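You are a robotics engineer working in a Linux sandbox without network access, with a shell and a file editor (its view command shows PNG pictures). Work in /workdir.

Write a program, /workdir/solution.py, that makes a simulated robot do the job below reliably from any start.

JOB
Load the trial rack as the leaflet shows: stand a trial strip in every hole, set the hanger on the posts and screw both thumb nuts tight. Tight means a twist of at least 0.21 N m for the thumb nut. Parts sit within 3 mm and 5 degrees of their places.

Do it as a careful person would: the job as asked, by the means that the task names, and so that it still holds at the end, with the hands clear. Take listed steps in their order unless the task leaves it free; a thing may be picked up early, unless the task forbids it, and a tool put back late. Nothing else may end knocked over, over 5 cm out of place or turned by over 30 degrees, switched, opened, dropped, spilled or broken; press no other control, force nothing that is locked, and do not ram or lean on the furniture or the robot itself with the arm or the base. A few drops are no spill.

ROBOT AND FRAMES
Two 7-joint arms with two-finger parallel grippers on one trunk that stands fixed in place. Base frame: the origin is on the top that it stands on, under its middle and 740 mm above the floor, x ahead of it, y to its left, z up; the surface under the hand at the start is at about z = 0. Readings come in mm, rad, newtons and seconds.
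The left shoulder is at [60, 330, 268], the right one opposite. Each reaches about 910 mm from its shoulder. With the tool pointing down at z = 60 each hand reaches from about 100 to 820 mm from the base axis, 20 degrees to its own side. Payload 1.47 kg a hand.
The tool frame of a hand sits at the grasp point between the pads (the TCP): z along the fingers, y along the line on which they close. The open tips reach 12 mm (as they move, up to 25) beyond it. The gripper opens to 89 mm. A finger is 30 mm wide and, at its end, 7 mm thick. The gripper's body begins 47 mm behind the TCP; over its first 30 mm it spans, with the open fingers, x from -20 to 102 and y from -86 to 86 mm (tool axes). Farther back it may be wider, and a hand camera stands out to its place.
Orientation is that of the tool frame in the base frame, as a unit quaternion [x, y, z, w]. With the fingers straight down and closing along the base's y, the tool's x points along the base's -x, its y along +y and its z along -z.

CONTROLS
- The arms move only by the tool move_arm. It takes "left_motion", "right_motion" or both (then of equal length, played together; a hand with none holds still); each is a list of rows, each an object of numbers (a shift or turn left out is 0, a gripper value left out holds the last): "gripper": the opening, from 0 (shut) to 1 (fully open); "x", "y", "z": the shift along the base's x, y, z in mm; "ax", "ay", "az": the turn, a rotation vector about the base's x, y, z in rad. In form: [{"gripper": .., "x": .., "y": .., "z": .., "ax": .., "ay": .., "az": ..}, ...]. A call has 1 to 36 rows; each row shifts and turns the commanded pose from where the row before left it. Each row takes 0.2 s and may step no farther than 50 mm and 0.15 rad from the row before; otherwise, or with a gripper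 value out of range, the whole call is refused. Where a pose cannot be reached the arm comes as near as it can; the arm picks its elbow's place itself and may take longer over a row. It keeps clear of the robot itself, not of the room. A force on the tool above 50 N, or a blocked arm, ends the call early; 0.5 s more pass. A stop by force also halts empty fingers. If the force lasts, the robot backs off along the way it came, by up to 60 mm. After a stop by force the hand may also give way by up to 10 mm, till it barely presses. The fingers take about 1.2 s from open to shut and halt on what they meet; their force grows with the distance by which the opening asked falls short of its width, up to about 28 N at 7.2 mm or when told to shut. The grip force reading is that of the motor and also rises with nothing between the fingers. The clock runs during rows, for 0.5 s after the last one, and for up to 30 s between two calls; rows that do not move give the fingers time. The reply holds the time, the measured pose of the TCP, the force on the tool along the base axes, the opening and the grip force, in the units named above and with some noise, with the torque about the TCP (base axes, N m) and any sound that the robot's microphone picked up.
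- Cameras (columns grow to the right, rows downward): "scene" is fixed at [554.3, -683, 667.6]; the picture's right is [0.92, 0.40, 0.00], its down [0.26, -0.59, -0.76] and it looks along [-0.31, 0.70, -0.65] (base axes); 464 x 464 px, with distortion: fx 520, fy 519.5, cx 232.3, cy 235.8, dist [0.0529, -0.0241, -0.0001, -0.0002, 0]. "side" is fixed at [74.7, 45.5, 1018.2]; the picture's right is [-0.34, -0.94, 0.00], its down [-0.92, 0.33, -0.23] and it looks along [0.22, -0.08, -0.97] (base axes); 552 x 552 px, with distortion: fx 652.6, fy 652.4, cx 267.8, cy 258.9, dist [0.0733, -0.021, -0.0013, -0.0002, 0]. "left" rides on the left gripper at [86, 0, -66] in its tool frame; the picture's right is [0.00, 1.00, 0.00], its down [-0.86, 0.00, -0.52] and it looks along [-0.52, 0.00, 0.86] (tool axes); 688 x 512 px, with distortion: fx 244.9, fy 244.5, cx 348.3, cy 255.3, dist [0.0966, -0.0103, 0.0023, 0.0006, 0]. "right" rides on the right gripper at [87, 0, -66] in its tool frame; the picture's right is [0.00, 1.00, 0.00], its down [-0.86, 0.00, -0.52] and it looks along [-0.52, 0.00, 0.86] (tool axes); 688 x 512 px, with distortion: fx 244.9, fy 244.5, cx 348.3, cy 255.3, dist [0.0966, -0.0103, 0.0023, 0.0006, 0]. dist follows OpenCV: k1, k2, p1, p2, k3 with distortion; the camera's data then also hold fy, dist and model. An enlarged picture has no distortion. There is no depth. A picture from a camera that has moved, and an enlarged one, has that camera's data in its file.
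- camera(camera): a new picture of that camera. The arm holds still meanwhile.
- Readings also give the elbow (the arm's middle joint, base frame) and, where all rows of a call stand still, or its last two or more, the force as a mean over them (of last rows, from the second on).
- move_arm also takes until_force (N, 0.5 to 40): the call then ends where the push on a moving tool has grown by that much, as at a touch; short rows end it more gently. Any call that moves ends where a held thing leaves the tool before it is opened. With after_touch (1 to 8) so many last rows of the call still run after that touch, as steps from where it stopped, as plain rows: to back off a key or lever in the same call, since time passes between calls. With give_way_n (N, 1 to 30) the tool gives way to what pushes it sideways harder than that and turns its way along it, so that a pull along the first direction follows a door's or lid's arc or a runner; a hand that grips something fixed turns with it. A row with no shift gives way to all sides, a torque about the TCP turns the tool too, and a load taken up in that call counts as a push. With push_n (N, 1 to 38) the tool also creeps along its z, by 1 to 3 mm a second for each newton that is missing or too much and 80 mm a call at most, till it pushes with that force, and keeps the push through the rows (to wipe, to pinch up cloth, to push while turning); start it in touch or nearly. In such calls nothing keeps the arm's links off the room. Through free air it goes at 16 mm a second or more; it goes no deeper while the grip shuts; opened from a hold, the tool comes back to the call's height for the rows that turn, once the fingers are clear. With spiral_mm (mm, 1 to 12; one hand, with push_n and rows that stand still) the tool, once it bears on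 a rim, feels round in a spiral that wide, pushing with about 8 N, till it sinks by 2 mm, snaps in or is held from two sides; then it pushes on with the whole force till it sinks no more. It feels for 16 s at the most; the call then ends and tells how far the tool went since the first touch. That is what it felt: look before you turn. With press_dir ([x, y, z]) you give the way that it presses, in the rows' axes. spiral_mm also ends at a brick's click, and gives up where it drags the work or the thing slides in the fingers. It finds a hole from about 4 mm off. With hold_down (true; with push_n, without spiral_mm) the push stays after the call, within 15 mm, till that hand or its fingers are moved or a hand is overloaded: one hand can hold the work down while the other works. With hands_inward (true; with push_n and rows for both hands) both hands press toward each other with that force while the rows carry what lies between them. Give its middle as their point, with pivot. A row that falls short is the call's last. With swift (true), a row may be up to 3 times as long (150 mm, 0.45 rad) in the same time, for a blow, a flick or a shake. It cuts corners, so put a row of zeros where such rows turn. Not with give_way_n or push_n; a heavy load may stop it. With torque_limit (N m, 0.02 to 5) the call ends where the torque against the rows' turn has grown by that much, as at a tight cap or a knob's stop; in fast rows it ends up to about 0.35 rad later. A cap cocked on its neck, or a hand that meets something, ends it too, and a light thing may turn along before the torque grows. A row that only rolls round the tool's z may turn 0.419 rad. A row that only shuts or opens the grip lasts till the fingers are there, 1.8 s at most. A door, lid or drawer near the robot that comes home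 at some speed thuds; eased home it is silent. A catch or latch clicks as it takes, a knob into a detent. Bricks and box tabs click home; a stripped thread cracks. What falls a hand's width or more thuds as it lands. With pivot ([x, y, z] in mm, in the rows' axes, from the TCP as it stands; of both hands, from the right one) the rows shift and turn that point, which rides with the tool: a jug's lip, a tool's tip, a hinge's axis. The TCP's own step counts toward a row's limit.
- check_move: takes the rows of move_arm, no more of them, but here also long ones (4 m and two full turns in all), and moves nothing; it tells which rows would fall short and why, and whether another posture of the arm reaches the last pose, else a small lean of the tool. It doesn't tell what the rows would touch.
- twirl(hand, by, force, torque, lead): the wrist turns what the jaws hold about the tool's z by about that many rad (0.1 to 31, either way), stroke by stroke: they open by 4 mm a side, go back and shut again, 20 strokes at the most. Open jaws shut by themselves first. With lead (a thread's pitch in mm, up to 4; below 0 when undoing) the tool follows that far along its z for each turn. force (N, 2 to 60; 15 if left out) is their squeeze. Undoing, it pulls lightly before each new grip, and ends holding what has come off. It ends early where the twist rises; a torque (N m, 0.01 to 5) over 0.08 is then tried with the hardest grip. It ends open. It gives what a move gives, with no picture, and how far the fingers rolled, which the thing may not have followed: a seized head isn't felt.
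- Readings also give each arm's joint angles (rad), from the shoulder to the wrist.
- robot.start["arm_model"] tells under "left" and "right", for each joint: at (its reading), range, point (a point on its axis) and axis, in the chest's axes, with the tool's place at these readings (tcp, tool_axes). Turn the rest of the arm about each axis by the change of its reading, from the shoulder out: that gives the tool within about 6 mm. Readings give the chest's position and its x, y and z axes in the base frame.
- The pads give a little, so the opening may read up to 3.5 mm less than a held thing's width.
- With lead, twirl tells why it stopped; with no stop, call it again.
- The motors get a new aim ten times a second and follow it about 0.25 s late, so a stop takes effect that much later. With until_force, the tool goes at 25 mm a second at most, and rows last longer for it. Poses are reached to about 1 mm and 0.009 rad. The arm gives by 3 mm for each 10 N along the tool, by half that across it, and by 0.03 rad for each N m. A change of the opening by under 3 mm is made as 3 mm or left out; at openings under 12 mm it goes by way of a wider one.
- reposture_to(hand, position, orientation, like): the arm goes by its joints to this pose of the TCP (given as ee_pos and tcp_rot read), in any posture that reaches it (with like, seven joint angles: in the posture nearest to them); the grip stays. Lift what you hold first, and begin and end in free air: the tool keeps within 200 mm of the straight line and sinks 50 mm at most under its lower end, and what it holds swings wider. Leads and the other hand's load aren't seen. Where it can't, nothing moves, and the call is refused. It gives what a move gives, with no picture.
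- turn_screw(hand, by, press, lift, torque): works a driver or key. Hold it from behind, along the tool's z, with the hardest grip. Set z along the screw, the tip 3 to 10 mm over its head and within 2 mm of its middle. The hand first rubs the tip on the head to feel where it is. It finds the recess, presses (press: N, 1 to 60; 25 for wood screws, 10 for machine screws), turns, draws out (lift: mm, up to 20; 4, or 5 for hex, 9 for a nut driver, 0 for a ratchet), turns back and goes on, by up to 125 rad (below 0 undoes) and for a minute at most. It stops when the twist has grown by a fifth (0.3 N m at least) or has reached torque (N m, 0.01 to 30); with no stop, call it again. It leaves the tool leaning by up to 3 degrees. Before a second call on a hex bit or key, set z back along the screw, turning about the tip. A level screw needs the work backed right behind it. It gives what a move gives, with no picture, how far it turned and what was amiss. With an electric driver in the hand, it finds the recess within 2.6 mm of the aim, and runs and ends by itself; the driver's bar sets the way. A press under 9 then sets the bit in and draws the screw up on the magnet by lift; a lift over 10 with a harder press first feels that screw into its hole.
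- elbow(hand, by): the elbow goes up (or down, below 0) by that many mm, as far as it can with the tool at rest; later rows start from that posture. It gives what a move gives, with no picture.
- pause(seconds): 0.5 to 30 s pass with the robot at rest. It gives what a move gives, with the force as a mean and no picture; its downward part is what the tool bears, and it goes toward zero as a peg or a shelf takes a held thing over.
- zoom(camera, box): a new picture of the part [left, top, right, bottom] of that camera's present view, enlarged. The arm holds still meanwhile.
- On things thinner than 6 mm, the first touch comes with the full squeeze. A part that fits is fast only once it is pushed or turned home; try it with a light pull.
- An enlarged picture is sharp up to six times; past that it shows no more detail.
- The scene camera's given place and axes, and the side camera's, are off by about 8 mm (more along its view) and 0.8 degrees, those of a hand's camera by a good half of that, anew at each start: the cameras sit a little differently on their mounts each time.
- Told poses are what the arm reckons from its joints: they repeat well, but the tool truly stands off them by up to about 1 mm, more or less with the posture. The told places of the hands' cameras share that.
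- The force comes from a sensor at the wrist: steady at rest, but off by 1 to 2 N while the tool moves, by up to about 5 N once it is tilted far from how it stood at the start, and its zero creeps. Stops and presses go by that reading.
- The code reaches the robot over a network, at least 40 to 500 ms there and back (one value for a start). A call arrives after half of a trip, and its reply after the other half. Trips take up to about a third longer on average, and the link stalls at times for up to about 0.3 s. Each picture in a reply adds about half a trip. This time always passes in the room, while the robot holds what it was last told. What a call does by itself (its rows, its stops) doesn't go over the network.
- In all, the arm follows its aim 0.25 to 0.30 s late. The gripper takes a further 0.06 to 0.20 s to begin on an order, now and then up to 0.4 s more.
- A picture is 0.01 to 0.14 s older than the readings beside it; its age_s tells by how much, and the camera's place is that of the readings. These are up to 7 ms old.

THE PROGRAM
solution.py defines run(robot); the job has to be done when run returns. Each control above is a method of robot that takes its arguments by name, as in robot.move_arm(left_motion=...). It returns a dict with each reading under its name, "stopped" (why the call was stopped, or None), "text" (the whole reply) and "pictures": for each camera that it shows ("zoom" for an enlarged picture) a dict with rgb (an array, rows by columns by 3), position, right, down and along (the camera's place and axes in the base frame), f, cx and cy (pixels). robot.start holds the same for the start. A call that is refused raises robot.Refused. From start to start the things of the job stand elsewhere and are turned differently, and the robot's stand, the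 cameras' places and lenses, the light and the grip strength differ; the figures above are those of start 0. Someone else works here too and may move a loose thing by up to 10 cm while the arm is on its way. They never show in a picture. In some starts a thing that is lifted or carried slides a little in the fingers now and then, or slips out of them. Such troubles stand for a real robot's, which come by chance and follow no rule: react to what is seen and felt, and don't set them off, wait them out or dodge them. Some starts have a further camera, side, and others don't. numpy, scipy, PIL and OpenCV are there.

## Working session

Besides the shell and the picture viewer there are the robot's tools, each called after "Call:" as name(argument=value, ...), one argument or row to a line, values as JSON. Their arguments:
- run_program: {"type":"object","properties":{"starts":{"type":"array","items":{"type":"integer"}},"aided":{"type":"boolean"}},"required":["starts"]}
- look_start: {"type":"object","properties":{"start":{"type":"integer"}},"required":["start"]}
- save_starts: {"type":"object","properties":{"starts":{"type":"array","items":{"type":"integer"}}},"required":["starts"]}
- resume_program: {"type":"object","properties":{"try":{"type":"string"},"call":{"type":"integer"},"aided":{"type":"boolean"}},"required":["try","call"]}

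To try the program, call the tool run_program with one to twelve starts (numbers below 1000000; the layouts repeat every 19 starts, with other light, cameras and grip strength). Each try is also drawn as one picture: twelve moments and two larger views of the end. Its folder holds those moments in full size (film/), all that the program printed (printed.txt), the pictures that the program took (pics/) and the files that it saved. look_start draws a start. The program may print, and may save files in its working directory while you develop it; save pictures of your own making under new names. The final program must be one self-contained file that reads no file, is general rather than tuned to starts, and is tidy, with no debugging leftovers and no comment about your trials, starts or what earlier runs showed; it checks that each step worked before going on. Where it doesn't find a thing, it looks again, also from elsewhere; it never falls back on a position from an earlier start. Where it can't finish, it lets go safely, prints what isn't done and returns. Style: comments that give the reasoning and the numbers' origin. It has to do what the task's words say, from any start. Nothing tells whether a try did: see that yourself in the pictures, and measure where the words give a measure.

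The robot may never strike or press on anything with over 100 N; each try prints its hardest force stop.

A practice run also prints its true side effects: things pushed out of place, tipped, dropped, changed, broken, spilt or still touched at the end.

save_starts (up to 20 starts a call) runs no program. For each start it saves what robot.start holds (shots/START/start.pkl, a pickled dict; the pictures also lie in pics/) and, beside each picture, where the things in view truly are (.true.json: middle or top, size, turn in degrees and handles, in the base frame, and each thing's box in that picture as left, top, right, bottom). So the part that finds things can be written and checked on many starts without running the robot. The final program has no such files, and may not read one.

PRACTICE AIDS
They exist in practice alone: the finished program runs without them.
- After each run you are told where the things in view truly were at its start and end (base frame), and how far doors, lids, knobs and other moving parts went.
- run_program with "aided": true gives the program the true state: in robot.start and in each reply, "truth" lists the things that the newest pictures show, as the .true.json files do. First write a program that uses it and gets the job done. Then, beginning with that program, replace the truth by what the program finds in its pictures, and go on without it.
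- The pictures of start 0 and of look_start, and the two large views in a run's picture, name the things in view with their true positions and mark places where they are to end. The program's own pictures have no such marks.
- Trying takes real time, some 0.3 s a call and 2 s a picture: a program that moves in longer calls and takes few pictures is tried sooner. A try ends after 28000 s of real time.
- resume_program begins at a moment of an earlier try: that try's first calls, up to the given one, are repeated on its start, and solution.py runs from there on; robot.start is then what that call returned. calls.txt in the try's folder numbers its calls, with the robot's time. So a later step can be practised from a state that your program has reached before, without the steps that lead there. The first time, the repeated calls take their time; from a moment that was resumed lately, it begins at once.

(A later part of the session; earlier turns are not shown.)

```bash
cd /workdir; sed -n 420,900p solution.py
```

```text
def steps(poses):
    """The shift and the turn from each pose to the next."""
    return np.array([np.r_[b.at - a.at, (b.rot * a.rot.inv()).as_rotvec()]
                     for a, b in zip(poses, poses[1:])])


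def legs(rows):
    """Split into as many as one call takes."""
    return [rows[first:first + 36] for first in range(0, len(rows), 36)]


class Arm:
    """One arm with its gripper and camera. Every move starts from the measured pose,
    which cancels the arm's slowly varying offset from its commanded pose."""

    def __init__(self, robot, name, readings):
        self.robot, self.name, self.readings = robot, name, readings
        self.side = 1 if name == "left" else -1
        model = robot.start["arm_model"][name]
        self.shoulder = np.array([*model["point"][0][:2], 0.0])
        self.roll_sense = np.sign(-np.dot(model["axis"][6], model["tool_axes"][2]))
        self.lens = robot.start["pictures"][name]
        self.camera_in_tool = self.pose.inverse() * camera_pose(self.lens)
        self.mount = Pose([0, 0, 0])  # the camera's true pose in its told frame
        self.rack = None              # the rack's pose as this arm reckons it
        self.held = None              # the held part's pose in the tool frame
        self.shape = None             # what it is

    def read(self, what):
        return self.readings[f"{self.name}_{what}"]

    @property
    def pose(self):
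        return Pose(self.read("ee_pos"), Rot.from_quat(self.read("tcp_rot")))

    @property
    def roll(self):
        """The last joint's angle: about 0 with the camera facing away from the shoulder."""
        return self.roll_sense * np.degrees(self.read("joint angles")[6])

    def bearing(self, point):
        return heading(np.asarray(point) - self.shoulder)

    def path(self, goals, step=40.0, turn=0.13):
        """Poses through the goals, at most `step` mm and `turn` rad apart. The hand goes round the
        shoulder rather than past it, and rolls the way that avoids the wrist's stop, where the
        camera faces the shoulder."""
        def coordinates(pose, near):
            facing, lean = facing_and_lean(pose)
            return np.r_[self.bearing(pose.at), apart(pose.at, self.shoulder), pose.at[2],
                         near + wrap(facing - near), lean]

        def between(begin, end, count):
            return [tool_pose(self.shoulder + about_z(c[0]).apply([c[1], 0, c[2]]), c[3], c[4:])
                    for c in np.linspace(begin, end, count + 1)]

        poses, here = [], coordinates(self.pose, self.bearing(self.pose.at) + self.roll)
        for goal in goals:
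            there = coordinates(goal, self.bearing(goal.at))
            tenths = np.linalg.norm(steps(between(here, there, 10)).reshape(-1, 2, 3), axis=2)
            poses += between(here, there, int(10 * np.max(tenths / [step, turn])) + 1)[1:]
            here = there
        return poses

    def rows(self, path, opening=None):
        """The path as move_arm takes it."""
        rows = [dict(zip(("x", "y", "z", "ax", "ay", "az"), step.tolist()))
                for step in steps([self.pose, *path])]
        if opening:
            rows[0]["gripper"] = opening / FULL_OPENING
        return rows

    def can_reach(self, *goals):
        """With the fingers as wide as they now stand."""
        path = self.path(goals, 100.0, 0.5)
        rows = self.rows(path[:-1:len(path) // 35 + 1] + path[-1:])  # thinned to fit one call
        return "fall short" not in self.robot.check_move(**{f"{self.name}_motion": rows})["text"]

    def play(self, rows, **options):
        """Runs rows and tells whether they were stopped."""
        for leg in legs(rows):
            self.readings.update(self.robot.move_arm(**{f"{self.name}_motion": leg}, **options))
            stopped = self.readings["stopped"]
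            if stopped and self.held:
                self.rest()  # if the part is gone, the fingers now shut
            self.check_hold()
            if stopped:
                return True
        return False

    def rest(self):
        self.readings.update(self.robot.pause(seconds=0.5))
        self.check_hold()

    def check_hold(self):
        """The thinnest part keeps the fingers 4 mm apart."""
        if self.held and self.read("opening") < 1.0:
            self.held = None
            raise Retry(f"the part slipped out of the {self.name} hand")

    def move(self, *goals, opening=None):
        """Through free air. A miss of several times the arm's accuracy means it was held up."""
        for leg in legs(self.path(goals)):
            stopped = self.play(self.rows(leg, opening))
            miss = leg[-1].inverse() * self.pose
            if stopped or np.linalg.norm(miss.at) > 6 or miss.rot.magnitude() > 0.07:
                raise Retry(f"the {self.name} hand did not arrive")

    def raise_elbow(self):
        """Rolling the hand swings the elbow sideways, toward mast or furniture."""
        across = about_z(self.bearing(self.pose.at)).apply([0, 1, 0])
        if abs(np.dot(self.read("elbow") - self.shoulder, across)) > 100:
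            self.readings.update(self.robot.elbow(hand=self.name, by=200))

    def straighten(self):
        """Takes the posture with the elbow on top, which suits the parking place."""
        self.readings.update(self.robot.reposture_to(
            hand=self.name, position=self.read("ee_pos"), orientation=self.read("tcp_rot"),
            like=[0, -0.8, 0, 2.4, 0, 1.5, 1.4]))

    def feel(self, goal):
        """Moves along the fingers to the goal or to a touch; returns by how much it fell short.
        A stop takes effect 0.3 s late, so the last 16 mm go in slow steps."""
        path = self.path([goal], step=2.0, turn=0.013)
        self.play(self.rows(path[:-8:10] + path[-8:]), until_force=5.0)
        return -goal.local(self.pose.at)[2]

    def sink(self, z, step):
        """Lowers the TCP gently to that height; tells whether a touch came first."""
        depth = max(1, round(self.pose.at[2] - z))
        rows = [{"z": -min(step, left)} for left in range(depth, 0, -step)]
        return self.play(rows, until_force=3.0)

    def settle(self, point, place):
        """Brings a point of the tool over the place, sinking 1 mm with each correction to keep
        the joints' slack on one side. The arm takes its aims in whole millimetres and half
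        degrees, so a step or two of lean makes up what a shift cannot."""
        leans = np.radians([[0], [0.5], [-0.5], [1], [-1]])
        for _ in range(3):
            self.rest()
            miss = (place - self.pose(point))[:2]
            if np.abs(miss).max() < 0.3:
                break
            shifts = miss - leans * point[2]
            best = np.argmin(np.abs(shifts - shifts.round()).clip(0.2) + np.abs(leans), axis=0)
            (x, y), (lean_x, lean_y) = shifts[best, [0, 1]].round(), leans[best, 0]
            self.play([{"x": x, "y": y, "z": -1.0, "ax": lean_y, "ay": -lean_x}])

    def grip(self, opening):
        """Opens to that width, or shuts for 0; returns the width that the fingers come to."""
        self.held = None
        self.play([{"gripper": opening / FULL_OPENING}])
        return self.read("opening")

    def turn(self, degrees, pace, **options):
        """Rolls the upright hand, counter-clockwise from above, by `pace` rad a row."""
        count = int(abs(np.radians(degrees)) / pace) + 1
        return self.play([{"az": float(np.radians(degrees)) / count}] * count, **options)

    def twist(self, limit):
        """Grips and turns clockwise, by 60 degrees at most, until the twist (N m) is over the
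        limit; returns the most that it came to. The sensor is steady only at rest, so it is read
        between small steps."""
        self.rest()
        zero, most = self.read("wrist_torque")[2], 0.0
        self.grip(0)
        for _ in range(15):
            self.turn(-4, 0.03)
            most = max(most, self.read("wrist_torque")[2] - zero)
            if most > limit:
                break
        return most

    def look(self, point=None, radius=None):
        """A picture enlarged to a ball of that radius round the point, or the whole view."""
        self.rest()
        size = np.array(self.lens["rgb"].shape[1::-1], float)
        middle, half = size / 2, size / 2
        if point is not None:
            local = (self.pose * self.camera_in_tool * self.mount).local(point)
            slope = local[:2] / local[2]
            bulge = 1 + self.lens["dist"][0] * slope @ slope
            half = half * np.clip(self.lens["f"] * radius / local[2] / half[1], 1 / 6, 1)
            middle = np.array([self.lens["cx"], self.lens["cy"]]) + self.lens["f"] * bulge * slope
            middle = np.clip(middle, half, size - half)
        box = np.round(np.r_[middle - half, middle + half]).astype(int).tolist()
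        return View(self.robot.zoom(camera=self.name, box=box)["pictures"]["zoom"], self.mount)

    def refind_rack(self, view):
        """The rack has some play in its nest. A few of its holes in view are enough."""
        rack, share = RACK.fit([view], self.rack, (1, 1, 0, 0, 0, 0.3))
        if share > 0.15:
            self.rack = rack

    def refind_held(self, view, doubt):
        """A part settles a little as it is gripped, and may slide while it is carried. The fingers
        hide some of it."""
        part, share = self.shape.fit_lower(view, self.pose * self.held, doubt)
        if share < 0.75 * self.shape.least:
            raise Retry(f"the {self.shape.name} did not show clearly in the hand")
        self.held = self.pose.inverse() * part


# ---- keeping clear

def block(x, y, z):
    """Points through a box that is given by its ranges."""
    axes = [np.linspace(low, high, int((high - low) / 20) + 2) for low, high in (x, y, z)]
    return np.stack(np.meshgrid(*axes), axis=-1).reshape(-1, 3)


@cache
def hand_points(opening):
    """What the hand sweeps on its way in, in the tool frame: fingers, their links, body, camera,
    and the box opposite it. Measured in pictures that one hand took of the other."""
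    finger = opening / 2 + 13
    return np.vstack([block((-15, 15), (-finger, finger), (-50, TIP)),
                      block((-6, 6), (-finger - 39, finger + 39), (-260, -40)),
                      block((-22, 30), (-52, 52), (-85, -50)),
                      block((-38, 38), (-52, 52), (-260, -85)),
                      block((40, 108), (-14, 14), (-260, -72)),
                      block((-56, -38), (-16, 16), (-260, -82))])


WRIST = block((40, 110), (-40, 40), (-260, -200))  # with x toward the shoulder


def outside_box(points, half_x, half_y, top):
    """The least distance of the points from a box that stands on the table."""
    x, y, z = points.T
    return np.maximum(np.maximum(np.abs(x) - half_x, np.abs(y) - half_y), z - top).min()


def triangulate(views):
    """The points in space whose surroundings look alike in two of the views."""
    sift, matcher = cv2.SIFT_create(), cv2.BFMatcher(crossCheck=True)
    features = [sift.detectAndCompute(np.uint8(view.rgb.mean(axis=2)), None) for view in views]
    cameras = [view.lens @ np.c_[view.pose.axes, view.pose.local([0, 0, 0])] for view in views]
    for a, b in combinations(range(len(views)), 2):
        for match in matcher.match(features[a][1], features[b][1]):
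            pixels = features[a][0][match.queryIdx].pt, features[b][0][match.trainIdx].pt
            point = cv2.triangulatePoints(cameras[a], cameras[b], *pixels)[:, 0]
            ray = cameras[a] @ point
            if apart(ray / ray[2], pixels[0]) < 2:
                yield point[:3] / point[3]


class Room:
    """What the hands have to keep clear of. The sizes are measured in pictures."""

    LEAFLET_TOP, LEAFLET_WIDTH = 285.0, 440.0
    LEAFLET_RUN = 1 / np.tan(np.radians(60))  # its face slopes at 60 degrees
    WALL = 380.0  # behind the rack, whose nest is screwed to the table

    def __init__(self):
        self.rack = None
        self.hanger = None  # where it was last seen or put
        self.rails = []     # the poses in which strips lay on their trays
        # The leaflet's foot as a line x(y) in the rack's frame, and the range of y in which print
        # was found. Until then it is taken to stand right behind the trays, and to have no end.
        self.foot, self.printed = [0.0, 125.0], [np.inf, -np.inf]

    def measure_leaflet(self, views):
        """Its print is the only rich pattern behind the rack that stands clear of the table."""
        x, y, z = self.rack.local(np.reshape(list(triangulate(views)), (-1, 3))).T
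        z = z + PLATE_Z
        feet = x - z * self.LEAFLET_RUN
        likely = (z > 25) & (z < self.LEAFLET_TOP) & (feet > 60) & (feet < 350) & (np.abs(y) < 330)
        y, feet = y[likely], feet[likely]
        if len(feet) > 25:
            fit = least_squares(lambda line: soften(np.polyval(line, y) - feet, 3),
                                [0, np.median(feet)])
            printed = np.sort(y[np.abs(fit.fun) < 3])
            if len(printed) > 20:
                self.foot, self.printed = fit.x, printed[[1, -2]]

    def before_leaflet(self, points):
        """How far they are in front of the plane of its face."""
        x, y, z = self.rack.local(points).T
        ahead = np.polyval(self.foot, y) + (z + PLATE_Z) * self.LEAFLET_RUN - x
        return ahead / np.hypot(1, self.LEAFLET_RUN)

    def before_wall(self, points):
        return self.WALL - self.rack.local(points)[:, 0].max()

    def is_print(self, view, point):
        """Whether the line of sight to that point meets the leaflet, which pictures every part."""
        near, far = self.before_leaflet([view.pose.at, point])
        _, y, _ = self.rack.local((point * near - view.pose.at * far) / (near - far))
        return near > 0 > far and self.printed[0] < y < self.printed[1]

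    def gap(self, points, target):
        """How far points that reach for the target stay from everything else."""
        at_rack = self.rack.local(points) + PLATE_Z * UP
        gaps = [outside_box(at_rack, 48, 125, 25),       # nest
                outside_box(at_rack, 31, 105, PLATE_Z),  # rack
                outside_box(at_rack, 24, 105, STUD_Z),   # what stands in it
                outside_box(points, 55, 42, 115),        # the robot's mast
                outside_box(points, 20, 20, np.inf),
                np.hypot(points[:, 0] - 60, np.abs(points[:, 1]) - 330).min() - 55,  # arm bases
                self.before_wall(points), self.leaflet_gap(points, target)]
        if self.hanger and apart(self.hanger.at, target) > 10:
            at_hanger = self.hanger.local(points)
            gaps += [outside_box(at_hanger, 55, 8, 35), outside_box(at_hanger, 10, 21, HOOK_HEIGHT)]
        return min(gaps)

    def leaflet_gap(self, points, target):
        """The leaflet is taken to reach as far either way as the print that was found allows."""
        right, left = self.printed[1] - self.LEAFLET_WIDTH, self.printed[0] + self.LEAFLET_WIDTH
        if self.before_leaflet(target) < 0:  # so it lies beside the leaflet, perhaps only 45 mm off
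            if (aside := self.rack.local(target)[1]) > 0:
                left = min(left, aside - 45)
            else:
                right = max(right, aside + 45)
        _, y, z = self.rack.local(points).T
        above = z + PLATE_Z - self.LEAFLET_TOP
        return np.max([self.before_leaflet(points), above, right - y, y - left], axis=0).min()

    def rail_gap(self, points):
        """How far the points stay from the trays' rails, which run about 26 mm to either side of
        the middle of a strip."""
        low = points[points[:, 2] < points[:, 2].min() + 30]
        folded = [np.c_[np.abs(strip.local(low)[:, :2]) - [26, 0], low[:, 2]]
                  for strip in self.rails]
        return outside_box(np.vstack(folded), 3, 45, 13) if folded else np.inf

    def safe_height(self, arm, goal):
        """At which the fingers, and what hangs from them, clear posts and hook; behind the rack,
        the leaflet too."""
        tops = [STUD_Z, HOOK_HEIGHT + (self.hanger.at[2] if self.hanger else 0)]
        ends = [pose([0, 0, -back]) for pose in (arm.pose, goal) for back in (0, 150)]
        if self.rack and self.rack.local(ends)[:, 0].max() > self.foot[1] - 50:
            tops.append(self.LEAFLET_TOP)
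        hang = arm.held(arm.shape.outline[:, :3])[:, 2].max() if arm.held else 0
        return max(tops) + max(hang, TIP) + 25

    def contains(self, point):
        """Whether it is within this workplace."""
        return apart(point, self.rack.at) < 520 and point[0] > 0 and self.before_wall([point]) > 0

    def is_loose(self, part):
        """Whether it lies in this workplace, and outside the rack."""
        x, y, _ = np.abs(self.rack.local(part.at))
        return self.contains(part.at) and (x > 31 or y > 105)


# ---- finding parts and picking them up

# The ways to grip each part, as (cost, tool pose). A degree of lean costs about 1.
def strip_grips(strip):
    """Across its middle, with the fingertips 5 mm below it."""
    along, across = product(range(10, 31, 5), (0, 180)), product(range(10, 41, 5), (90, 270))
    for turn, (slant, way) in product((0, 180), [(0, 0), *along, *across]):
        yield slant, backed(leaning(strip.at, strip.yaw + turn, slant, way), 18)


def hanger_grips(hanger):
    """By the square collar under the hook."""
    for turn, slant in product((90, 270), range(-30, 31, 5)):
        yield abs(slant), backed(leaning(hanger(68 * UP), hanger.yaw + turn, slant), 17)


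def nut_grips(nut):
    """Across the wheel, as nearly along its axis as can be. The more the hand leans, the nearer
    the nut is to the fingers' lower corner, which keeps that corner off the table. Beside a wall
    the fingers, which are wider than the nut, can shift away from it."""
    axis = nut.axes[2]
    for facing in heading(axis) + np.arange(0, 360, 15):
        ahead, across, _ = about_z(facing).as_matrix().T
        for slant, shift in product(NUT_SLANTS, (0, 8, -8)):
            if abs(across @ axis) < 0.3 and (abs(slant) <= 20 or not shift):
                pose = leaning(nut.at + shift * ahead, facing, slant)
                cost = angle(axis, -pose.axes[2]) + abs(shift) + 100 * abs(across @ axis)
                cost += 20 * (not fits_post(pose.axes @ axis))
                yield cost, pose * Pose([-slant / 5, 0, -20 - abs(slant) / 20])


def fits_post(axis):
    """Whether a nut with that axis in the tool frame can go straight onto a post. There the hand
    can lean 25 degrees toward its camera, but only 10 the other way, toward the hook."""
    return axis[2] < 0 and -0.45 < axis[0] < 0.2 and abs(axis[1]) < 0.1


NUT_SLANTS = (-40, -30, -20, -10, 0, 10, 15, 20, 25, 30, 40)  # beyond 45 the camera meets the table
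# Upright, on its back, or on its rim in any direction.
NUT_ATTITUDES = [Rot.from_euler("yz", angles, degrees=True)
                 for angles in [(0, 0), (180, 180), *product((35, 90, 145), range(0, 360, 60))]]

# height: of the part's frame where it is expected to lie. size: the radius that a picture of it
# needs. hover: the last look is from so far above the grip. opening: before the grip.
# widths: the openings that show a good grip.
Pick = namedtuple("Pick", "grips height size hover opening widths")
PICKS = {STRIP: Pick(strip_grips, 10, 65, 55, 15, (3.3, 6.5)),
         HANGER: Pick(hanger_grips, 3, 125, 85, 40, (14, 18)),
         NUT: Pick(nut_grips, 9, 35, 55, 40, (24, 30))}

# Rounds of TCP places (x, y, z) and facings for the left hand; mirrored for the right.
LOOKOUTS = [[(290, 420, 330, 90), (290, 170, 330, 90)],
            [(500, 330, 330, 90), (470, 110, 330, 90), (190, 110, 330, 90)],
            [(290, 420, 290, 0), (290, 230, 290, 0), (290, 60, 290, 0)]]


def viewpoints(target, cameras):
    """(cost, tool pose) for looking at the target from each (cost, camera place). A camera looks
    toward its fingers, and 54 degrees to either side."""
    for (cost, camera), turn in product(cameras, (0, 45, -45)):
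        facing = heading(camera - target) + turn
        yield cost + abs(turn) / 15, tool_pose(camera, facing) * Pose(-CAMERA)


def same_part(a, b):
    """Strips lie about 34 mm apart in their trays."""
    return np.all(np.abs(a.local(b.at)[:2]) < [25, 14])


def levelled(part):
    """A part that seems tilted by under 10 degrees lies flat, on one face or the other."""
    axis = part.axes[2] * np.sign(part.axes[2, 2])
    if angle(axis, UP) >= 10:
        return part
    return Pose(part.at, Rot.from_rotvec(np.cross(axis, UP)) * part.rot)


class Worker:
    """Gets about, finds parts and picks them up. One arm works while the other is parked."""

    def __init__(self, robot):
        self.robot = robot
        readings = dict(robot.start)
        self.arms = [Arm(robot, name, readings) for name in ("left", "right")]
        self.room = Room()
        self.leads = {shape: [] for shape in PICKS}  # rough poses of parts, yet to be checked
        self.failed_grips = []
        self.source = None  # the tool's pose when it gripped the present part

    def other(self, arm):
        return self.arms[arm is self.arms[0]]

    def holder(self):
        return next((arm for arm in self.arms if arm.held), None)

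    def nearest_arm(self, point):
        arm = min(self.arms, key=lambda arm: apart(arm.pose.at, point))
        self.park(self.other(arm))
        return arm

    def route(self, arm, goal):
        """Out along the fingers, across and in."""
        if apart(arm.pose.at, goal.at) < 5:
            return [goal]
        safe = self.room.safe_height(arm, goal)
        if arm.held and arm.shape is NUT:
            low = self.low_route(arm, goal, safe)
            if arm.can_reach(*low):
                return low
        return [overhead(pose, safe) for pose in (arm.pose, goal)
                if pose.at[2] < safe - 10 and pose.axes[2, 2] < -0.5] + [goal]

    def low_route(self, arm, goal, safe):
        """The direct way, no higher than the things on it require: a nut rolls far if it falls.
        With the TCP at 65 mm, it passes over the trays and the other nut."""
        def lowest(pose):
            hand = pose.at_height(0)(hand_points(NUT_WIDTH))
            return next((z for z in np.arange(65, safe, 15)
                         if self.room.gap(hand + z * UP, goal.at) > 15), safe)

        poses = [arm.pose, *arm.path([goal.at_height(arm.pose.at[2])], step=25.0)]
        heights = maximum_filter1d([lowest(pose) for pose in poses], 3)
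        return [pose.at_height(z) for pose, z in zip(poses, heights)] + [goal]

    def travel(self, arm, goal, opening=None):
        arm.move(*self.route(arm, goal), opening=opening)
        arm.raise_elbow()

    def park(self, *arms):
        for arm in arms:
            home = tool_pose([290, arm.side * 420, 330], arm.side * 90)
            if np.linalg.norm(arm.pose.at - home.at) > 30:
                self.travel(arm, home)
                arm.straighten()
```

```bash
cd /workdir; sed -n 900,1430p solution.py
```

```text
    def retire(self):
        """Parks what can be parked, the higher hand first."""
        for arm in sorted(self.arms, key=lambda arm: -arm.pose.at[2]):
            with suppress(Retry, self.robot.Refused):
                self.park(arm)

    def choose(self, options, target, opening, arms):
        """The best (arm, tool pose) of the (cost, tool pose) options, or None. Costs are added for
        a narrow gap, for rolling the hand, and for a wrist that is far from the shoulder or, under
        212 mm, too near it to keep the elbow up."""
        ranked = []
        for (cost, pose), arm in product(options, arms):
            facing, lean = facing_and_lean(pose)
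            wrist = backed(pose, 250).at
            roll, radius = abs(wrap(facing - arm.bearing(pose.at))), apart(wrist, arm.shoulder)
            can_roll = self.room.before_wall([overhead(pose, z).at for z in (300, 550)]) > 110
            if roll > 168 or not 155 < radius < 750 or not can_roll:
                continue
            inward = tool_pose(pose.at, arm.bearing(wrist) + 180, lean)
            gap = self.room.gap(np.vstack([pose(hand_points(opening)), inward(WRIST)]), target)
            if gap > -5:  # the boxes are generous, and the hand goes down by feel
                cost += np.interp(gap, (-5, 0, 10, 25), (150, 60, 12, 0))
                cost += (roll + abs(wrap(facing - arm.side * 90))) / 60
                cost += np.interp(radius, (155, 205, 212, 750), (90, 45, 0, 36))
                ranked.append((cost, arm, pose))
        for _, arm, pose in sorted(ranked, key=lambda option: option[0])[:40]:
            self.park(self.other(arm))
            if not arm.held and abs(arm.read("opening") - opening) > 3:
                arm.grip(opening)
            if arm.can_reach(*self.route(arm, pose)):
                return arm, pose
        return None

    def overviews(self, lookouts):
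        """Yields the arm, a whole picture and the middle of the ground in it for each lookout."""
        for arm in self.arms:
            self.park(self.other(arm))
            for x, y, z, facing in lookouts:
                pose = tool_pose([x, arm.side * y, z], arm.side * facing)
                self.travel(arm, pose, FULL_OPENING)
                yield arm, arm.look(), pose([-30, 0, z])

    def survey(self):
        """Finds the rack, calibrates both cameras on its holes and notes what else is in view."""
        self.park(*self.arms)
        overviews = []
        for lookouts in LOOKOUTS:
            overviews = list(self.overviews(lookouts))[::-1] + overviews
            racks = (spot_rack(view, middle, 250) for _, view, middle in overviews)
            if rack := next(filter(None, racks), None):
                self.room.rack = rack.at_height(PLATE_Z)
                break
        else:
            raise GiveUp("the rack was not found")
        for arm in self.arms[::-1]:
            self.calibrate(arm)
        for arm, view, _ in overviews:
            view.pose = view.told * arm.mount
        self.room.measure_leaflet([view for _, view, _ in overviews])
        for shape in PICKS:
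            self.note_leads(shape, overviews)

    def calibrate(self, arm):
        """Turning the hand shows the camera's offset; moving it about shows its slant."""
        self.park(self.other(arm))
        views, racks = [], []
        for facing, y, z in ((-90, 0, 190), (0, -70, 190), (0, 70, 190), (0, 0, 330),
                             (90, 0, 330), (90, -20, 190)):
            above = self.room.rack([0, arm.side * y, z - PLATE_Z])
            self.travel(arm, tool_pose(above, arm.side * facing), FULL_OPENING)
            view = arm.look(self.room.rack.at, 100)
            if rough := spot_rack(view, self.room.rack.at, 40):
                rack, share = RACK.fit([view], rough, (5, 5, 8, 1, 1, 2))
                if share > RACK.least:
                    views.append(view)
                    racks.append(rack)
        if len(views) < 4:
            raise Retry("the rack's holes did not show clearly")
        arm.mount, arm.rack = calibrate(views, racks)
        self.room.rack = arm.rack

    def note_leads(self, shape, overviews):
        leads = self.leads[shape] = []
        for _, view, middle in overviews:
            for rough in shape.spot(view, Pose(middle + PICKS[shape].height * UP), 330):
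                if (self.room.is_loose(rough) and not self.room.is_print(view, rough.at)
                        and not any(same_part(lead, rough) for lead in leads)):
                    leads.append(rough)
        if shape is STRIP:  # tray by tray, freeing the far end first
            leads.sort(key=lambda lead: (lead.at[1] > self.room.rack.at[1], -lead.at[0]))
        elif shape is NUT:  # the left one for the left post, which comes first
            leads.sort(key=lambda lead: -lead.at[1])
        else:
            leads.sort(key=lambda lead: apart(lead.at, self.room.rack.at))
        leads.sort(key=lambda lead: self.room.before_leaflet(lead.at) < 0)  # may still be print
        if shape is HANGER and leads:
            self.room.hanger = leads[0]

    def look_at(self, target, radius, cameras, arms):
        """A picture from the best of the (cost, camera place) options with a free line of sight,
        and the arm that took it; None if there is none."""
        cameras = [(cost, place) for cost, place in cameras if self.room.contains(place)
                   and self.room.gap(np.linspace(target, place, 30)[2:], target) > 12]
        choice = self.choose(viewpoints(target, cameras), target, FULL_OPENING, arms)
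        if not choice:
            return None
        arm, pose = choice
        self.travel(arm, pose)
        return arm, arm.look(target, radius)

    def inspect(self, shape, lead):
        """The exact pose of the part nearest to the lead, or None. Glare can spoil a picture, so
        up to three places are tried, well apart and higher than the leaflet. It takes two slanting
        views to tell which way up a nut lies."""
        pick, arms, views = PICKS[shape], self.arms, []
        needed, aside, attitudes, tilt = ((2, 255, NUT_ATTITUDES, 40) if shape is NUT
                                          else (1, 85, [Rot.identity()], 0))
        cameras = [(abs(radius - aside) / 10, lead.at_height(400).at + offset)
                   for radius in (85, 170, 255) for offset in ring(radius, 12)]
        while len(views) < 3 and (taken := self.look_at(lead.at, pick.size + 60, cameras, arms)):
            arm, view = taken
            arms, views = [arm], [view] + views
            cameras = [(cost, place) for cost, place in cameras if apart(place, view.pose.at) > 220]
            found = shape.spot(view, Pose(lead.at), 120) if len(views) >= needed else []
            found = [rough for rough in found if not self.room.is_print(view, rough.at)]
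            for rough in sorted(found, key=lambda pose: apart(pose.at, lead.at)):
                part, share = best(shape.fit(views[:needed], Pose(rough.at, rough.rot * attitude),
                                             (10, 10, 10, tilt, tilt, 3)) for attitude in attitudes)
                # The part's picture on the leaflet would not fit near the table's height.
                if share > shape.least and abs(part.at[2] - 12) < 22 and self.room.is_loose(part):
                    return self.find_hook(arm, part) if shape is HANGER else levelled(part)
        return None

    def find_hook(self, arm, hanger):
        """The hanger's pose with y toward the hook's open side. Seen along the plate, the
        black wire passes 10 mm beside the stem on one side, and on the other is the gap."""
        self.room.hanger = hanger
        cameras = [(abs(x) / 20, hanger([x, 0, 92 + 1.4 * abs(x)])) for x in (140, -140, 220, -220)]
        probes = [[(0, side * y, z) for y, z in ((8, 90), (10, 92), (11, 93))] for side in (1, -1)]
        for looker in arm, self.other(arm):
            if taken := self.look_at(hanger(92 * UP), 40, cameras, [looker]):
                gap, wire = taken[1].sample(dark, hanger(probes)).mean(axis=1)
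                return hanger * Pose([0, 0, 0], about_z(180 if gap > wire else 0))
        return None

    def parts(self, shape):
        """Yields the parts found at the leads, with new leads from ever more lookouts. A part
        stays the first lead while it is worked on: after a slip it tends to lie near there."""
        for lookouts in [()] + LOOKOUTS:
            if lookouts:
                self.note_leads(shape, self.overviews(lookouts))
            while leads := self.leads[shape]:
                if part := self.inspect(shape, leads.pop(0)):
                    leads[:] = [part] + [lead for lead in leads if not same_part(part, lead)]
                    yield part
                    leads.pop(0)

    def choose_grip(self, shape, part):
        """A grip costs more if it is like one that failed on this part, or if it brings the
        fingers down to the table beside a tray's rail."""
        pick, options = PICKS[shape], []
        for cost, pose in pick.grips(part):
            for old in self.failed_grips:
                if apart(pose.at, old.at) < 20:
                    x, y, z = np.sum(pose.axes * old.axes, axis=1)
                    cost += 20 * (max(x, 0) ** 16 + y ** 16 + z ** 16)
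            if shape is NUT:
                gap = self.room.rail_gap(pose(hand_points(pick.opening)))
                cost += np.interp(gap, (0, 10), (30, 0))
            options.append((cost, pose))
        return self.choose(options, part.at, pick.opening, self.arms)

    def pick_up(self, shape):
        """Finds such a part and grips it, unless one is in hand; returns the arm."""
        if self.holder():
            return self.holder()
        for part in self.parts(shape):
            if choice := self.choose_grip(shape, part):
                break
        else:
            raise GiveUp(f"no {shape.name} was found that could be picked up")
        pick, (arm, goal) = PICKS[shape], choice
        grip = part.inverse() * goal
        self.travel(arm, overhead(goal, self.room.safe_height(arm, goal)), pick.opening)
        self.reach_in(arm, goal, pick.hover)
        view = arm.look(part.at, pick.size)
        part, share = shape.fit([view], part, (3, 3, 3, 0, 0, 0 if shape is NUT else 2))
        if share < shape.least:
            self.failed_grips.append(goal)
            raise Retry(f"the {shape.name} is not where it was seen")
        # A tray's rails are 46 mm apart and a finger is 30 wide, so it lands on one when the
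        # strip lies off centre. Where no shift helps, the fingertips are on the table.
        for shift in (0, 5, -5, 0) if shape is STRIP else (0,):
            goal = part * Pose([shift, 0, 0]) * grip
            arm.move(backed(goal, pick.hover - 5))
            if self.reach_in(arm, goal, 0) < 3:
                break
        if not pick.widths[0] < arm.grip(0) < pick.widths[1]:
            arm.grip(pick.opening)
            self.failed_grips.append(goal)
            raise Retry(f"the {shape.name} was not gripped squarely")
        # The pads centre the part and square it up.
        arm.held = Pose(arm.pose.local(part.at) * [1, 0, 1], grip.rot.inv())
        arm.shape, self.source = shape, goal
        if shape is STRIP and part.at[2] > 10:
            self.room.rails.append(part)
        return arm

    def reach_in(self, arm, goal, hover):
        """Goes gently to a grip, or to above it; returns by how much the hand fell short."""
        short = arm.feel(backed(goal, hover))
        if short > 8:
            self.failed_grips.append(goal)
            raise Retry("the hand met something on its way down")
        return short

    def set_down(self, arm, pose):
        """Lowers the held part at that tool pose until it touches, and lets go."""
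        self.park(self.other(arm))
        self.travel(arm, overhead(pose, pose.at[2] + 60))
        self.reach_in(arm, pose.moved(20 * UP), 0)
        arm.sink(pose.at[2] - 12, 1)
        arm.grip(arm.read("opening") + 12)
        self.park(arm)

    def put_back(self):
        """Lets go of the part in hand, if any, where it was picked up."""
        if arm := self.holder():
            pose = self.source
            if arm.shape is HANGING:
                pose = tool_pose(pose.at + 65 * UP, arm.bearing(pose.at))
            self.set_down(arm, pose)

    def turn_over(self, arm):
        """Sets a nut that had fallen over down in front of the rack, as nearly upright as the hand
        can. Leaning one way to grip and the other to let go turns it by 80 degrees: from its back
        to its side, or from there to where it rights itself."""
        spots = self.room.rack(list(product((-130, -170), (0, 70, -70), [14 - PLATE_Z])))
        others = self.leads[NUT][1:]
        spots = [spot for spot in spots if all(apart(spot, other.at) > 70 for other in others)]
        poses = [leaning(spot, facing, slant) * Pose(-arm.held.at)
                 for spot, facing, slant in product(spots, range(0, 360, 20), NUT_SLANTS)]
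        options = [(3 * angle((pose * arm.held).axes[2], UP), pose) for pose in poses]
        choice = self.choose(options, self.room.rack([-130, 0, 0]), PICKS[NUT].opening, [arm])
        if not choice:
            raise Retry("there was no room to turn the nut over")
        self.leads[NUT][0] = Pose(choice[1](arm.held.at))
        self.set_down(*choice)


# ---- the job

# In N m. The job asks for 0.21, and the sensor's noise is about 0.02.
TWIST_ENOUGH, TWIST_AIM = 0.27, 0.33


def hanging(end, tilt):
    """Tool-frame pose of a strip that hangs with its end there, tilted toward the camera."""
    straight = Rot.from_matrix([[0, 0, 1], [0, -1, 0], [1, 0, 0]])
    return Pose(end, Rot.from_euler("y", tilt, degrees=True) * straight) * Pose([-81, 0, 0])


def hanger_place(rack, z):
    """The hanger over the posts, its underside at that height and its hook open to the
    side of the seven strips."""
    return rack * Pose([0, 0, z + HANGER.thickness - PLATE_Z], about_z(90))


def stud_top(rack, end):
    return rack([0, end * POST_Y, STUD_Z - PLATE_Z])


def free_arc(arm, end):
    """The longest clockwise run of facings over the post at that end in which the camera stays
    50 degrees from the hook, and the wrist 20 degrees from its stop."""
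    outward = arm.bearing(stud_top(arm.rack, end))
    hook = wrap(arm.rack.yaw - end * 90 - outward)
    return max(outward + np.array([(155, hook + 50), (hook - 50, -155)]),
               key=lambda arc: arc[0] - arc[1])


class Job(Worker):
    """The steps of the leaflet, each with a check that it is done."""

    def __init__(self, robot):
        super().__init__(robot)
        self.twists = {1: 0.0, -1: 0.0}  # the most that the nut at each end has borne

    def seat(self, arm, sight, depth, enough):
        """Lowers the held part into or onto its place, by `depth` or `enough` at least.

        `sight` takes how much higher than expected the last touch came, looks, and returns the
        tool pose that puts the part just at the mouth, and the part's leading point in the tool.
        The parts have about 0.7 mm of play, so after a miss the hand lifts off and tries in steps
        of that size, first along the line of sight, which a picture tells least about."""
        early = 0.0
        offsets = np.vstack([np.zeros((2, 3)), ring(0.8, 6)[[3, 0, 4, 1, 2, 5]], ring(1.6, 10)])
        for number, offset in enumerate(offsets):
            if number % 4 == 0 or abs(early) > 0.8:
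                mouth, point = sight(early)
            aim, level = mouth.moved(about_z(mouth.yaw).apply(offset)), mouth.at[2]
            arm.move(aim.at_height(arm.pose.at[2]))
            if not arm.sink(level + 7, 5):
                arm.settle(point, aim(point))
                if not arm.sink(level - 4, 1):  # slowest where a miss would show
                    arm.sink(level - depth - 2, 2)
            sunk = level - arm.pose.at[2]
            if sunk > enough:
                return
            early = -sunk if sunk < 4 else 0.0
            arm.move(arm.pose.at_height(level + early + 12))
        raise Retry(f"the {arm.shape.name} did not go into place")

    def hand_over(self, giver):
        """A strip lies flat and has to stand, so one hand turns it upright and the other takes
        its top end from above. Returns the arm that then holds it."""
        taker, side = self.other(giver), giver.side
        ahead = np.sign(giver.held.axes[0, 0])  # the end at the camera's side goes down
        lying = Pose([330, side * 190, 250], about_z(side * ahead * 90))
        standing = Pose(lying.at, Rot.from_euler("x", -side * 90, degrees=True) * lying.rot)
        self.park(taker)
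        grip = giver.held.inverse()
        giver.move(*self.route(giver, lying * grip), standing * grip)
        top = giver.pose(giver.held([-ahead * 45, 0, -1]))
        # The arms' reckonings differ by as much as their views of the rack do.
        pose = tool_pose(top + taker.rack.at - giver.rack.at + (TIP - 18) * UP, -side * 90)
        self.travel(taker, backed(pose, 45), 22)
        short = taker.feel(pose)
        low, high = PICKS[STRIP].widths
        if not low < taker.grip(0) < high:
            taker.grip(22)
            taker.move(backed(pose, 45))
            raise Retry("the second hand missed the strip")
        taker.held, taker.shape = hanging([1, 0, TIP + 72 + short], 0), HANGING
        giver.grip(PICKS[STRIP].opening)
        taker.move(pose.moved([0, -side * 100, 0]))
        return taker

    def stand_strip(self, hole):
        """The fingers close across the rows, and let go by just enough to clear the next strip."""
        arm = self.pick_up(STRIP)
        if arm.shape is STRIP:
            arm = self.hand_over(arm)
        self.park(self.other(arm))
        facing = arm.rack.yaw + arm.side * 90

        def sight(early):
            # Over the rack's centre line the strip's end shows against bare plate.
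            camera = (arm.camera_in_tool * arm.mount).at
            backdrop = arm.rack([0, arm.side * np.clip(arm.side * hole[1] - 32, -45, 26), 0])
            end = arm.held([81, 0, 0])
            self.travel(arm, tool_pose(backdrop, facing) * Pose(-end - 0.38 * (end - camera)))
            view = arm.look(arm.pose(end + [15, 0, 0]), 50)
            arm.refind_rack(view)
            seen, share = HANGING.fit([view], arm.pose * arm.held, (2, 2, 0, 0, 0, 0))
            if share < 0.75:
                raise Retry("the strip's end did not show clearly")
            # The picture gives the line of sight to the end, and the length its place on it.
            ray = arm.pose.local(seen([81, 0, 0])) - camera
            end = camera + ray * (end[2] + early - camera[2]) / ray[2]
            tilt = np.degrees(np.arctan2(end[0] - 1, end[2] - TIP + 9))
            tilt -= np.clip(tilt, -1.5, 1.5)  # that much may be the handover's sideways error
            arm.held = hanging(end, tilt)
            end = arm.held([81, 0, -1])
            upright = Pose([0, 0, 0], Rot.from_euler("y", -tilt, degrees=True))
            return tool_pose(arm.rack(hole), facing) * upright * Pose(-end), end

        self.seat(arm, sight, STRIP_DEPTH, 38)
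        self.leads[STRIP].pop(0)
        arm.grip(12.5)
        arm.move(arm.pose.at_height(200))

    def strip_stands(self, hole):
        """Above a filled hole the colour steps by 1.3 or more within a millimetre. The blurred
        image of a neighbour on the shiny plate makes 0.7 at most."""
        arm = self.nearest_arm(self.room.rack.at)
        self.travel(arm, tool_pose(arm.rack(hole + 140 * UP), arm.rack.yaw + arm.side * 90))
        view = arm.look(arm.rack(hole), 60)
        probes = hole + [[(x, 0, z) for x in np.arange(-5, 5.1, 0.25)] for z in range(14, 30)]
        rows = view.sample(colour, arm.rack(probes))
        return np.median(np.linalg.norm(rows[:, 4:] - rows[:, :-4], axis=2).max(axis=1)) > 1.0

    def set_hanger(self):
        """Lowers the hanger over both studs, down to the posts' shoulders."""
        arm = self.pick_up(HANGER)
        self.room.hanger = None

        def sight(_):
            self.travel(arm, hanger_place(arm.rack, STUD_Z + 25) * arm.held.inverse())
            view = arm.look(arm.pose(arm.held.at), 100)
            arm.refind_rack(view)
            arm.refind_held(view, (3, 3, 3, 1, 1, 2))
            return hanger_place(arm.rack, STUD_Z) * arm.held.inverse(), arm.held.at

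        self.seat(arm, sight, STUD_Z - SHOULDER_Z, 15)
        self.leads[HANGER].pop(0)
        self.room.hanger = hanger_place(arm.rack, SHOULDER_Z)
        arm.grip(36)

    def hanger_sits(self):
        """Against the rack only part of the hanger's outline shows."""
        arm = self.nearest_arm(self.room.rack.at)
        place = hanger_place(arm.rack, SHOULDER_Z)
        facing = arm.rack.yaw + (0 if abs(arm.pose.yaw) < 90 else 180)
        self.travel(arm, tool_pose(place(180 * UP), facing) * Pose([50, 0, 0]))
        view = arm.look(place.at - 20 * UP, 100)
        seen, share = HANGER.fit([view], place, (2, 2, 3, 0, 2, 1))
        if share < 0.35 or np.linalg.norm(seen.at - place.at) > 4:
            return False
        self.room.hanger = place
        return True

    def start_nut(self, end):
        """Sets a nut on the stud at that end. It slides 9 mm down before the thread takes."""
        arm = self.pick_up(NUT)
        top = stud_top(arm.rack, end)
        # The nut stops a little short of the stud and above it, so that one picture shows both.
        # The camera stays on the side away from the hook.
        level = Pose([0, 0, 0], arm.held.rot.inv())
        short = Pose([-12, 0, 22], about_z(-level.yaw) * level.rot) * Pose(-arm.held(BORE))
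        facings = arm.rack.yaw + end * np.arange(0, 181, 15)
        poses = [Pose(top, about_z(facing)) * short for facing in facings]
        options = [(abs(wrap(pose.yaw - arm.bearing(top)) - arm.roll) / 3, pose) for pose in poses]
        choice = fits_post(arm.held.axes[2]) and self.choose(options, top, NUT_WIDTH, [arm])
        if not choice:
            self.turn_over(arm)
            raise Retry("the nut had to be set down for a better grip")
        _, ready = choice

        def sight(_):
            self.travel(arm, ready)
            stud = Pose(top, about_z(ready.yaw + 180))
            view = arm.look(stud([6, 0, 18]), 50)
            arm.refind_held(view, (2, 2, 2, 0, 0, 0))
            for shape in STUD, STUD_END:
                stud, _ = shape.fit([view], stud, (2, 2, 0, 0, 0, 0))
            # Measured by touch, the stud stands 0.3 mm farther off than its outline suggests.
            return Pose(stud([0.3, 0, 0]), ready.rot) * Pose(-arm.held(BORE)), arm.held(BORE)

        self.seat(arm, sight, 9, 6)
        self.leads[NUT].pop(0)
        arm.grip(37)

    def find_nut(self, end):
        """The pose of the nut on the post at that end, or None. The arm from the other side
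        looks, because it has the longer stroke for turning that nut."""
        arm = self.arms[end > 0]
        self.park(self.other(arm))
        top = stud_top(arm.rack, end)
        self.travel(arm, tool_pose(top + 80 * UP, np.mean(free_arc(arm, end))), 37)
        view = arm.look(top, 35)
        wheel, beyond = np.median(view.sample(yellow, top + [ring(8, 12), ring(24, 12)]), axis=1)
        nut, _ = NUT.fit([view], Pose(top - 5 * UP), (2, 2, 3, 0, 0, 0))
        return nut if wheel - beyond > NUT.contrast and apart(nut.at, top) < 5 else None

    def tighten(self, end):
        """Runs the nut down in long strokes: six turns, and over twice as many are allowed. After
        a stroke that meets resistance, the next one measures the twist."""
        arm = self.arms[end > 0]
        nut = self.find_nut(end)
        if not nut:
            raise Retry("the nut did not show on its post")
        first, last = free_arc(arm, end)
        # The fingertips stay 5 mm above the hanger, where they would add to the twist.
        goal = tool_pose(nut.at, first).at_height(SHOULDER_Z + HANGER.thickness + 5 + TIP)
        arm.move(backed(goal, 35))
        if arm.feel(backed(goal, 4)) > 3:
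            raise Retry("the fingers did not go round the nut")
        arm.settle([0, 0, 0], nut.at)
        arm.sink(goal.at[2], 1)
        snug = False
        for _ in range(int(14 * 360 / (first - last))):
            if snug:
                self.twists[end], snug = arm.twist(TWIST_AIM), False
            else:
                arm.grip(0)
                snug = arm.turn(last - first, 0.15, torque_limit=0.1)
            arm.grip(37)
            if self.twists[end] >= TWIST_ENOUGH:
                return
            arm.turn((first - arm.pose.yaw + 20) % 360 - 20, 0.4)
        raise Retry("the nut did not come tight")

    def nut_tight(self, end):
        if self.twists[end] < TWIST_ENOUGH:
            return False
        nut = self.find_nut(end) or self.find_nut(end)
        if not nut or nut(BORE)[2] > SHOULDER_Z + HANGER.thickness + 3:
            raise GiveUp("the nut is tight, but it was not seen down on the hanger")
        return True

    def attempt(self, step, done, *arguments):
        """Repeats the step until it is seen to be done. After two failures with a part in hand,
        that is put back to be gripped anew."""
        for number in range(13):
            try:
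                if number and not self.holder() and done(*arguments):
                    return
                if number % 2 == 0:
                    self.put_back()
                if number < 12:
                    step(*arguments)
            except (Retry, self.robot.Refused) as trouble:
                print(f"Trying again: {trouble}.")
                self.retire()
        raise GiveUp("it failed again and again")


def run(robot):
    """Does the job, and ends with empty hands, parked clear of the work."""
    job = Job(robot)
    stages = [("finding the rack", job.survey, lambda: all(arm.rack for arm in job.arms))]
    stages += [(f"strip {number}", job.stand_strip, job.strip_stands, hole)
               for number, hole in enumerate(HOLES, 1)]
    stages += [("the hanger", job.set_hanger, job.hanger_sits)]
    for name, end in (("left", 1), ("right", -1)):
        stages += [(f"putting on the {name} nut", job.start_nut, job.find_nut, end),
                   (f"tightening the {name} nut", job.tighten, job.nut_tight, end)]
    try:
        while stages:
            job.attempt(*stages[0][1:])
            stages.pop(0)
        print("Done: the rack is loaded and both nuts are tight.")
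    except GiveUp as reason:
        print(f"Stopped, because {reason}. Not done: {', '.join(stage[0] for stage in stages)}.")
    with suppress(Retry, robot.Refused):
        job.put_back()
    job.retire()
```

```bash
cd /workdir/runs; ls 035_start165 035_start165/film; grep -c "T trial strip" 035_start165/log.txt; tail -40 035_start165/log.txt | cut -c1-220
```

```text
035_start165:
calls.txt
film
film.png
log.pkl
log.txt
pics
printed.txt
solution.py

035_start165/film:
00_0s.png
01_51s.png
02_87s.png
03_156s.png
04_247s.png
05_394s.png
06_548s.png
07_754s.png
08_932s.png
09_1147s.png
10_1362s.png
11_1637s.png
185
844 1600 L turn<tighten [ 303.6 -214.2  144.1] 138.9 [ 0.2 -0.2] F 2.2 -0.3 -0.8 Tz 0.02 op 27.3 q 0.5,0.8,-2.4 el 219 192 478 
845 1602 L grip<tighten [ 302.4 -214.   144. ] 138.9 [ 0.2 -0.2] F 0.5 -0.8 -0.8 Tz 0.03 op 37.2 q 0.5,0.8,-2.4 el 219 193 479 
846 1605 L turn<tighten [ 302.5 -214.2  144.4] 40.6 [-0.1 -0. ] F 0.4 -0.8 -1.2 Tz 0.03 op 37.2 q 1.1,0.0,1.9 el 138 162 501 
847 1606 L grip<tighten [ 302.9 -214.3  144.8] 40.6 [-0.2 -0.2] F 2.1 -2.6 -1.2 Tz 0.05 op 27.9 q 1.1,0.0,1.9 el 138 162 501 
848 1609 L turn<tighten [ 303.  -213.4  144.6] -34.8 [-0.2  0.1] F 0.8 -0.3 -1.1 Tz -0.04 op 27.9 q 0.9,0.3,0.6 el 159 171 500 STOP stopped in row 10 (left hand): the torque grew by the amount asked; the commanded pose i
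849 1610 L grip<tighten [ 303.  -213.4  144.6] -34.7 [-0.2  0.1] F 0.6 -0.7 -1.3 Tz 0.03 op 36.9 q 0.9,0.3,0.6 el 159 171 499 
850 1611 L turn<tighten [ 303.1 -213.3  144.9] 40.2 [-0.3  0. ] F 0.1 -0.6 -0.8 Tz 0.04 op 36.9 q 1.1,0.0,1.9 el 139 163 501 
851 1612 L rest<twist<tighten [ 303.  -213.4  144.6] 40.0 [-0.3  0. ] F 0.3 -0.6 -0.8 Tz 0.04 op 36.9 q 1.1,0.0,1.9 el 140 163 501 
852 1614 L grip<twist<tighten [ 303.5 -213.8  144.7] 40.0 [-0.4 -0. ] F 1.8 -2.6 -0.7 Tz 0.02 op 27.6 q 1.1,0.0,1.9 el 140 163 501 
853 1615 L turn<twist<tighten [ 303.7 -213.5  144.7] 36.2 [-0.2 -0.2] F 2.2 0.1 -0.7 Tz 0.04 op 27.3 q 1.1,0.1,1.8 el 141 163 501 
854 1616 L turn<twist<tighten [ 303.3 -213.7  144.7] 32.2 [-0.3 -0.2] F 2.0 -1.3 -0.7 Tz -0.03 op 26.4 q 1.1,0.1,1.7 el 142 164 501 
855 1618 L turn<twist<tighten [ 303.3 -213.6  144.7] 28.7 [-0.3 -0.2] F 2.2 -3.8 -1.1 Tz 0.12 op 26.0 q 1.1,0.1,1.7 el 142 165 501 
856 1619 L turn<twist<tighten [ 303.3 -213.6  144.7] 24.7 [-0.3 -0.2] F 1.0 -0.9 -0.9 Tz 0.16 op 26.0 q 1.1,0.1,1.6 el 144 165 501 
857 1620 L turn<twist<tighten [ 303.3 -213.6  144.7] 20.7 [-0.4 -0.2] F -0.1 -0.6 -0.9 Tz 0.21 op 26.0 q 1.1,0.1,1.5 el 145 166 501 
858 1621 L turn<twist<tighten [ 303.4 -213.6  144.7] 16.8 [-0.3 -0.1] F 0.2 -1.2 -1.1 Tz 0.25 op 26.0 q 1.1,0.1,1.5 el 146 166 501 
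859 1623 L turn<twist<tighten [ 303.3 -213.6  144.7] 13.0 [-0.4  0.1] F 0.7 -0.2 -0.7 Tz 0.33 op 26.0 q 1.0,0.1,1.4 el 147 166 501 
860 1624 L turn<twist<tighten [ 303.4 -213.6  144.7] 8.9 [-0.4  0.1] F -0.2 -0.9 -0.9 Tz 0.42 op 26.0 q 1.0,0.1,1.4 el 148 167 501 
861 1625 L grip<tighten [ 303.4 -213.6  144.7] 8.3 [-0.4  0.1] F 0.3 -0.9 -1.2 Tz 0.04 op 37.2 q 1.0,0.1,1.3 el 148 167 501 
862 1629 L move<travel<find_nut<nut_tight [ 303.4 -213.2  211. ] -90.3 [-0.5 -0.2] F 0.4 -0.9 -1.2 Tz 0.04 op 37.2 q 0.8,0.4,-0.3 el 164 189 509 
863 1630 L rest<look<find_nut<nut_tight [ 303.4 -213.   210.2] -90.2 [-0.4 -0.2] F 0.4 -0.8 -1.2 Tz 0.03 op 37.2 q 0.8,0.4,-0.3 el 164 189 509 
864 ZOOM 88 left look<find_nut<nut_tight
      T trial strip (293.0, -187.0, 60.0) -80.0 90
      T trial strip (293.0, -164.0, 60.0) -80.0 90
      T trial strip (294.0, -142.0, 60.0) -80.0 90
      T trial strip (294.0, -121.0, 60.0) -80.0 90
      T trial strip (293.0, -98.0, 60.0) -79.0 90
      T trial strip (293.0, -76.0, 60.0) -80.0 90
      T trial strip (293.0, -55.0, 60.0) -80.0 90
      T trial strip (316.0, -65.0, 60.0) 99.0 90
      T trial strip (316.0, -87.0, 60.0) 99.0 90
      T trial strip (316.0, -110.0, 60.0) 97.0 90
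      T trial strip (315.0, -132.0, 60.0) 91.0 90
      T trial strip (316.0, -153.0, 60.0) 98.0 90
      T trial strip (314.0, -176.0, 60.0) 97.0 90
      T thumb nut (305.0, -28.0, 122.0) 97.0 0
      T thumb nut (304.0, -214.0, 122.0) -58.0 0
      fit nut [ 303.13 -214.93  122.35] yaw 0.0 d [-0.88 -1.21 -2.65  0.    0.    0.  ] share 0.44
PRINT Done: the rack is loaded and both nuts are tight.
865 1636 L move<travel<park<retire [288.7 419.4 329.1] 90.1 [-0.2 -0.5] F -0.2 -0.8 -0.8 Tz 0.03 op 37.2 q -0.2,-0.1,1.3 el -116 300 506 
866 1637 L straighten<park<retire [288.9 419.3 329.2] 90.0 [-0.2 -0.5] F 0.2 -0.8 -0.9 Tz 0.04 op 37.2 q -0.1,-0.1,1.3 el -119 311 505 
```

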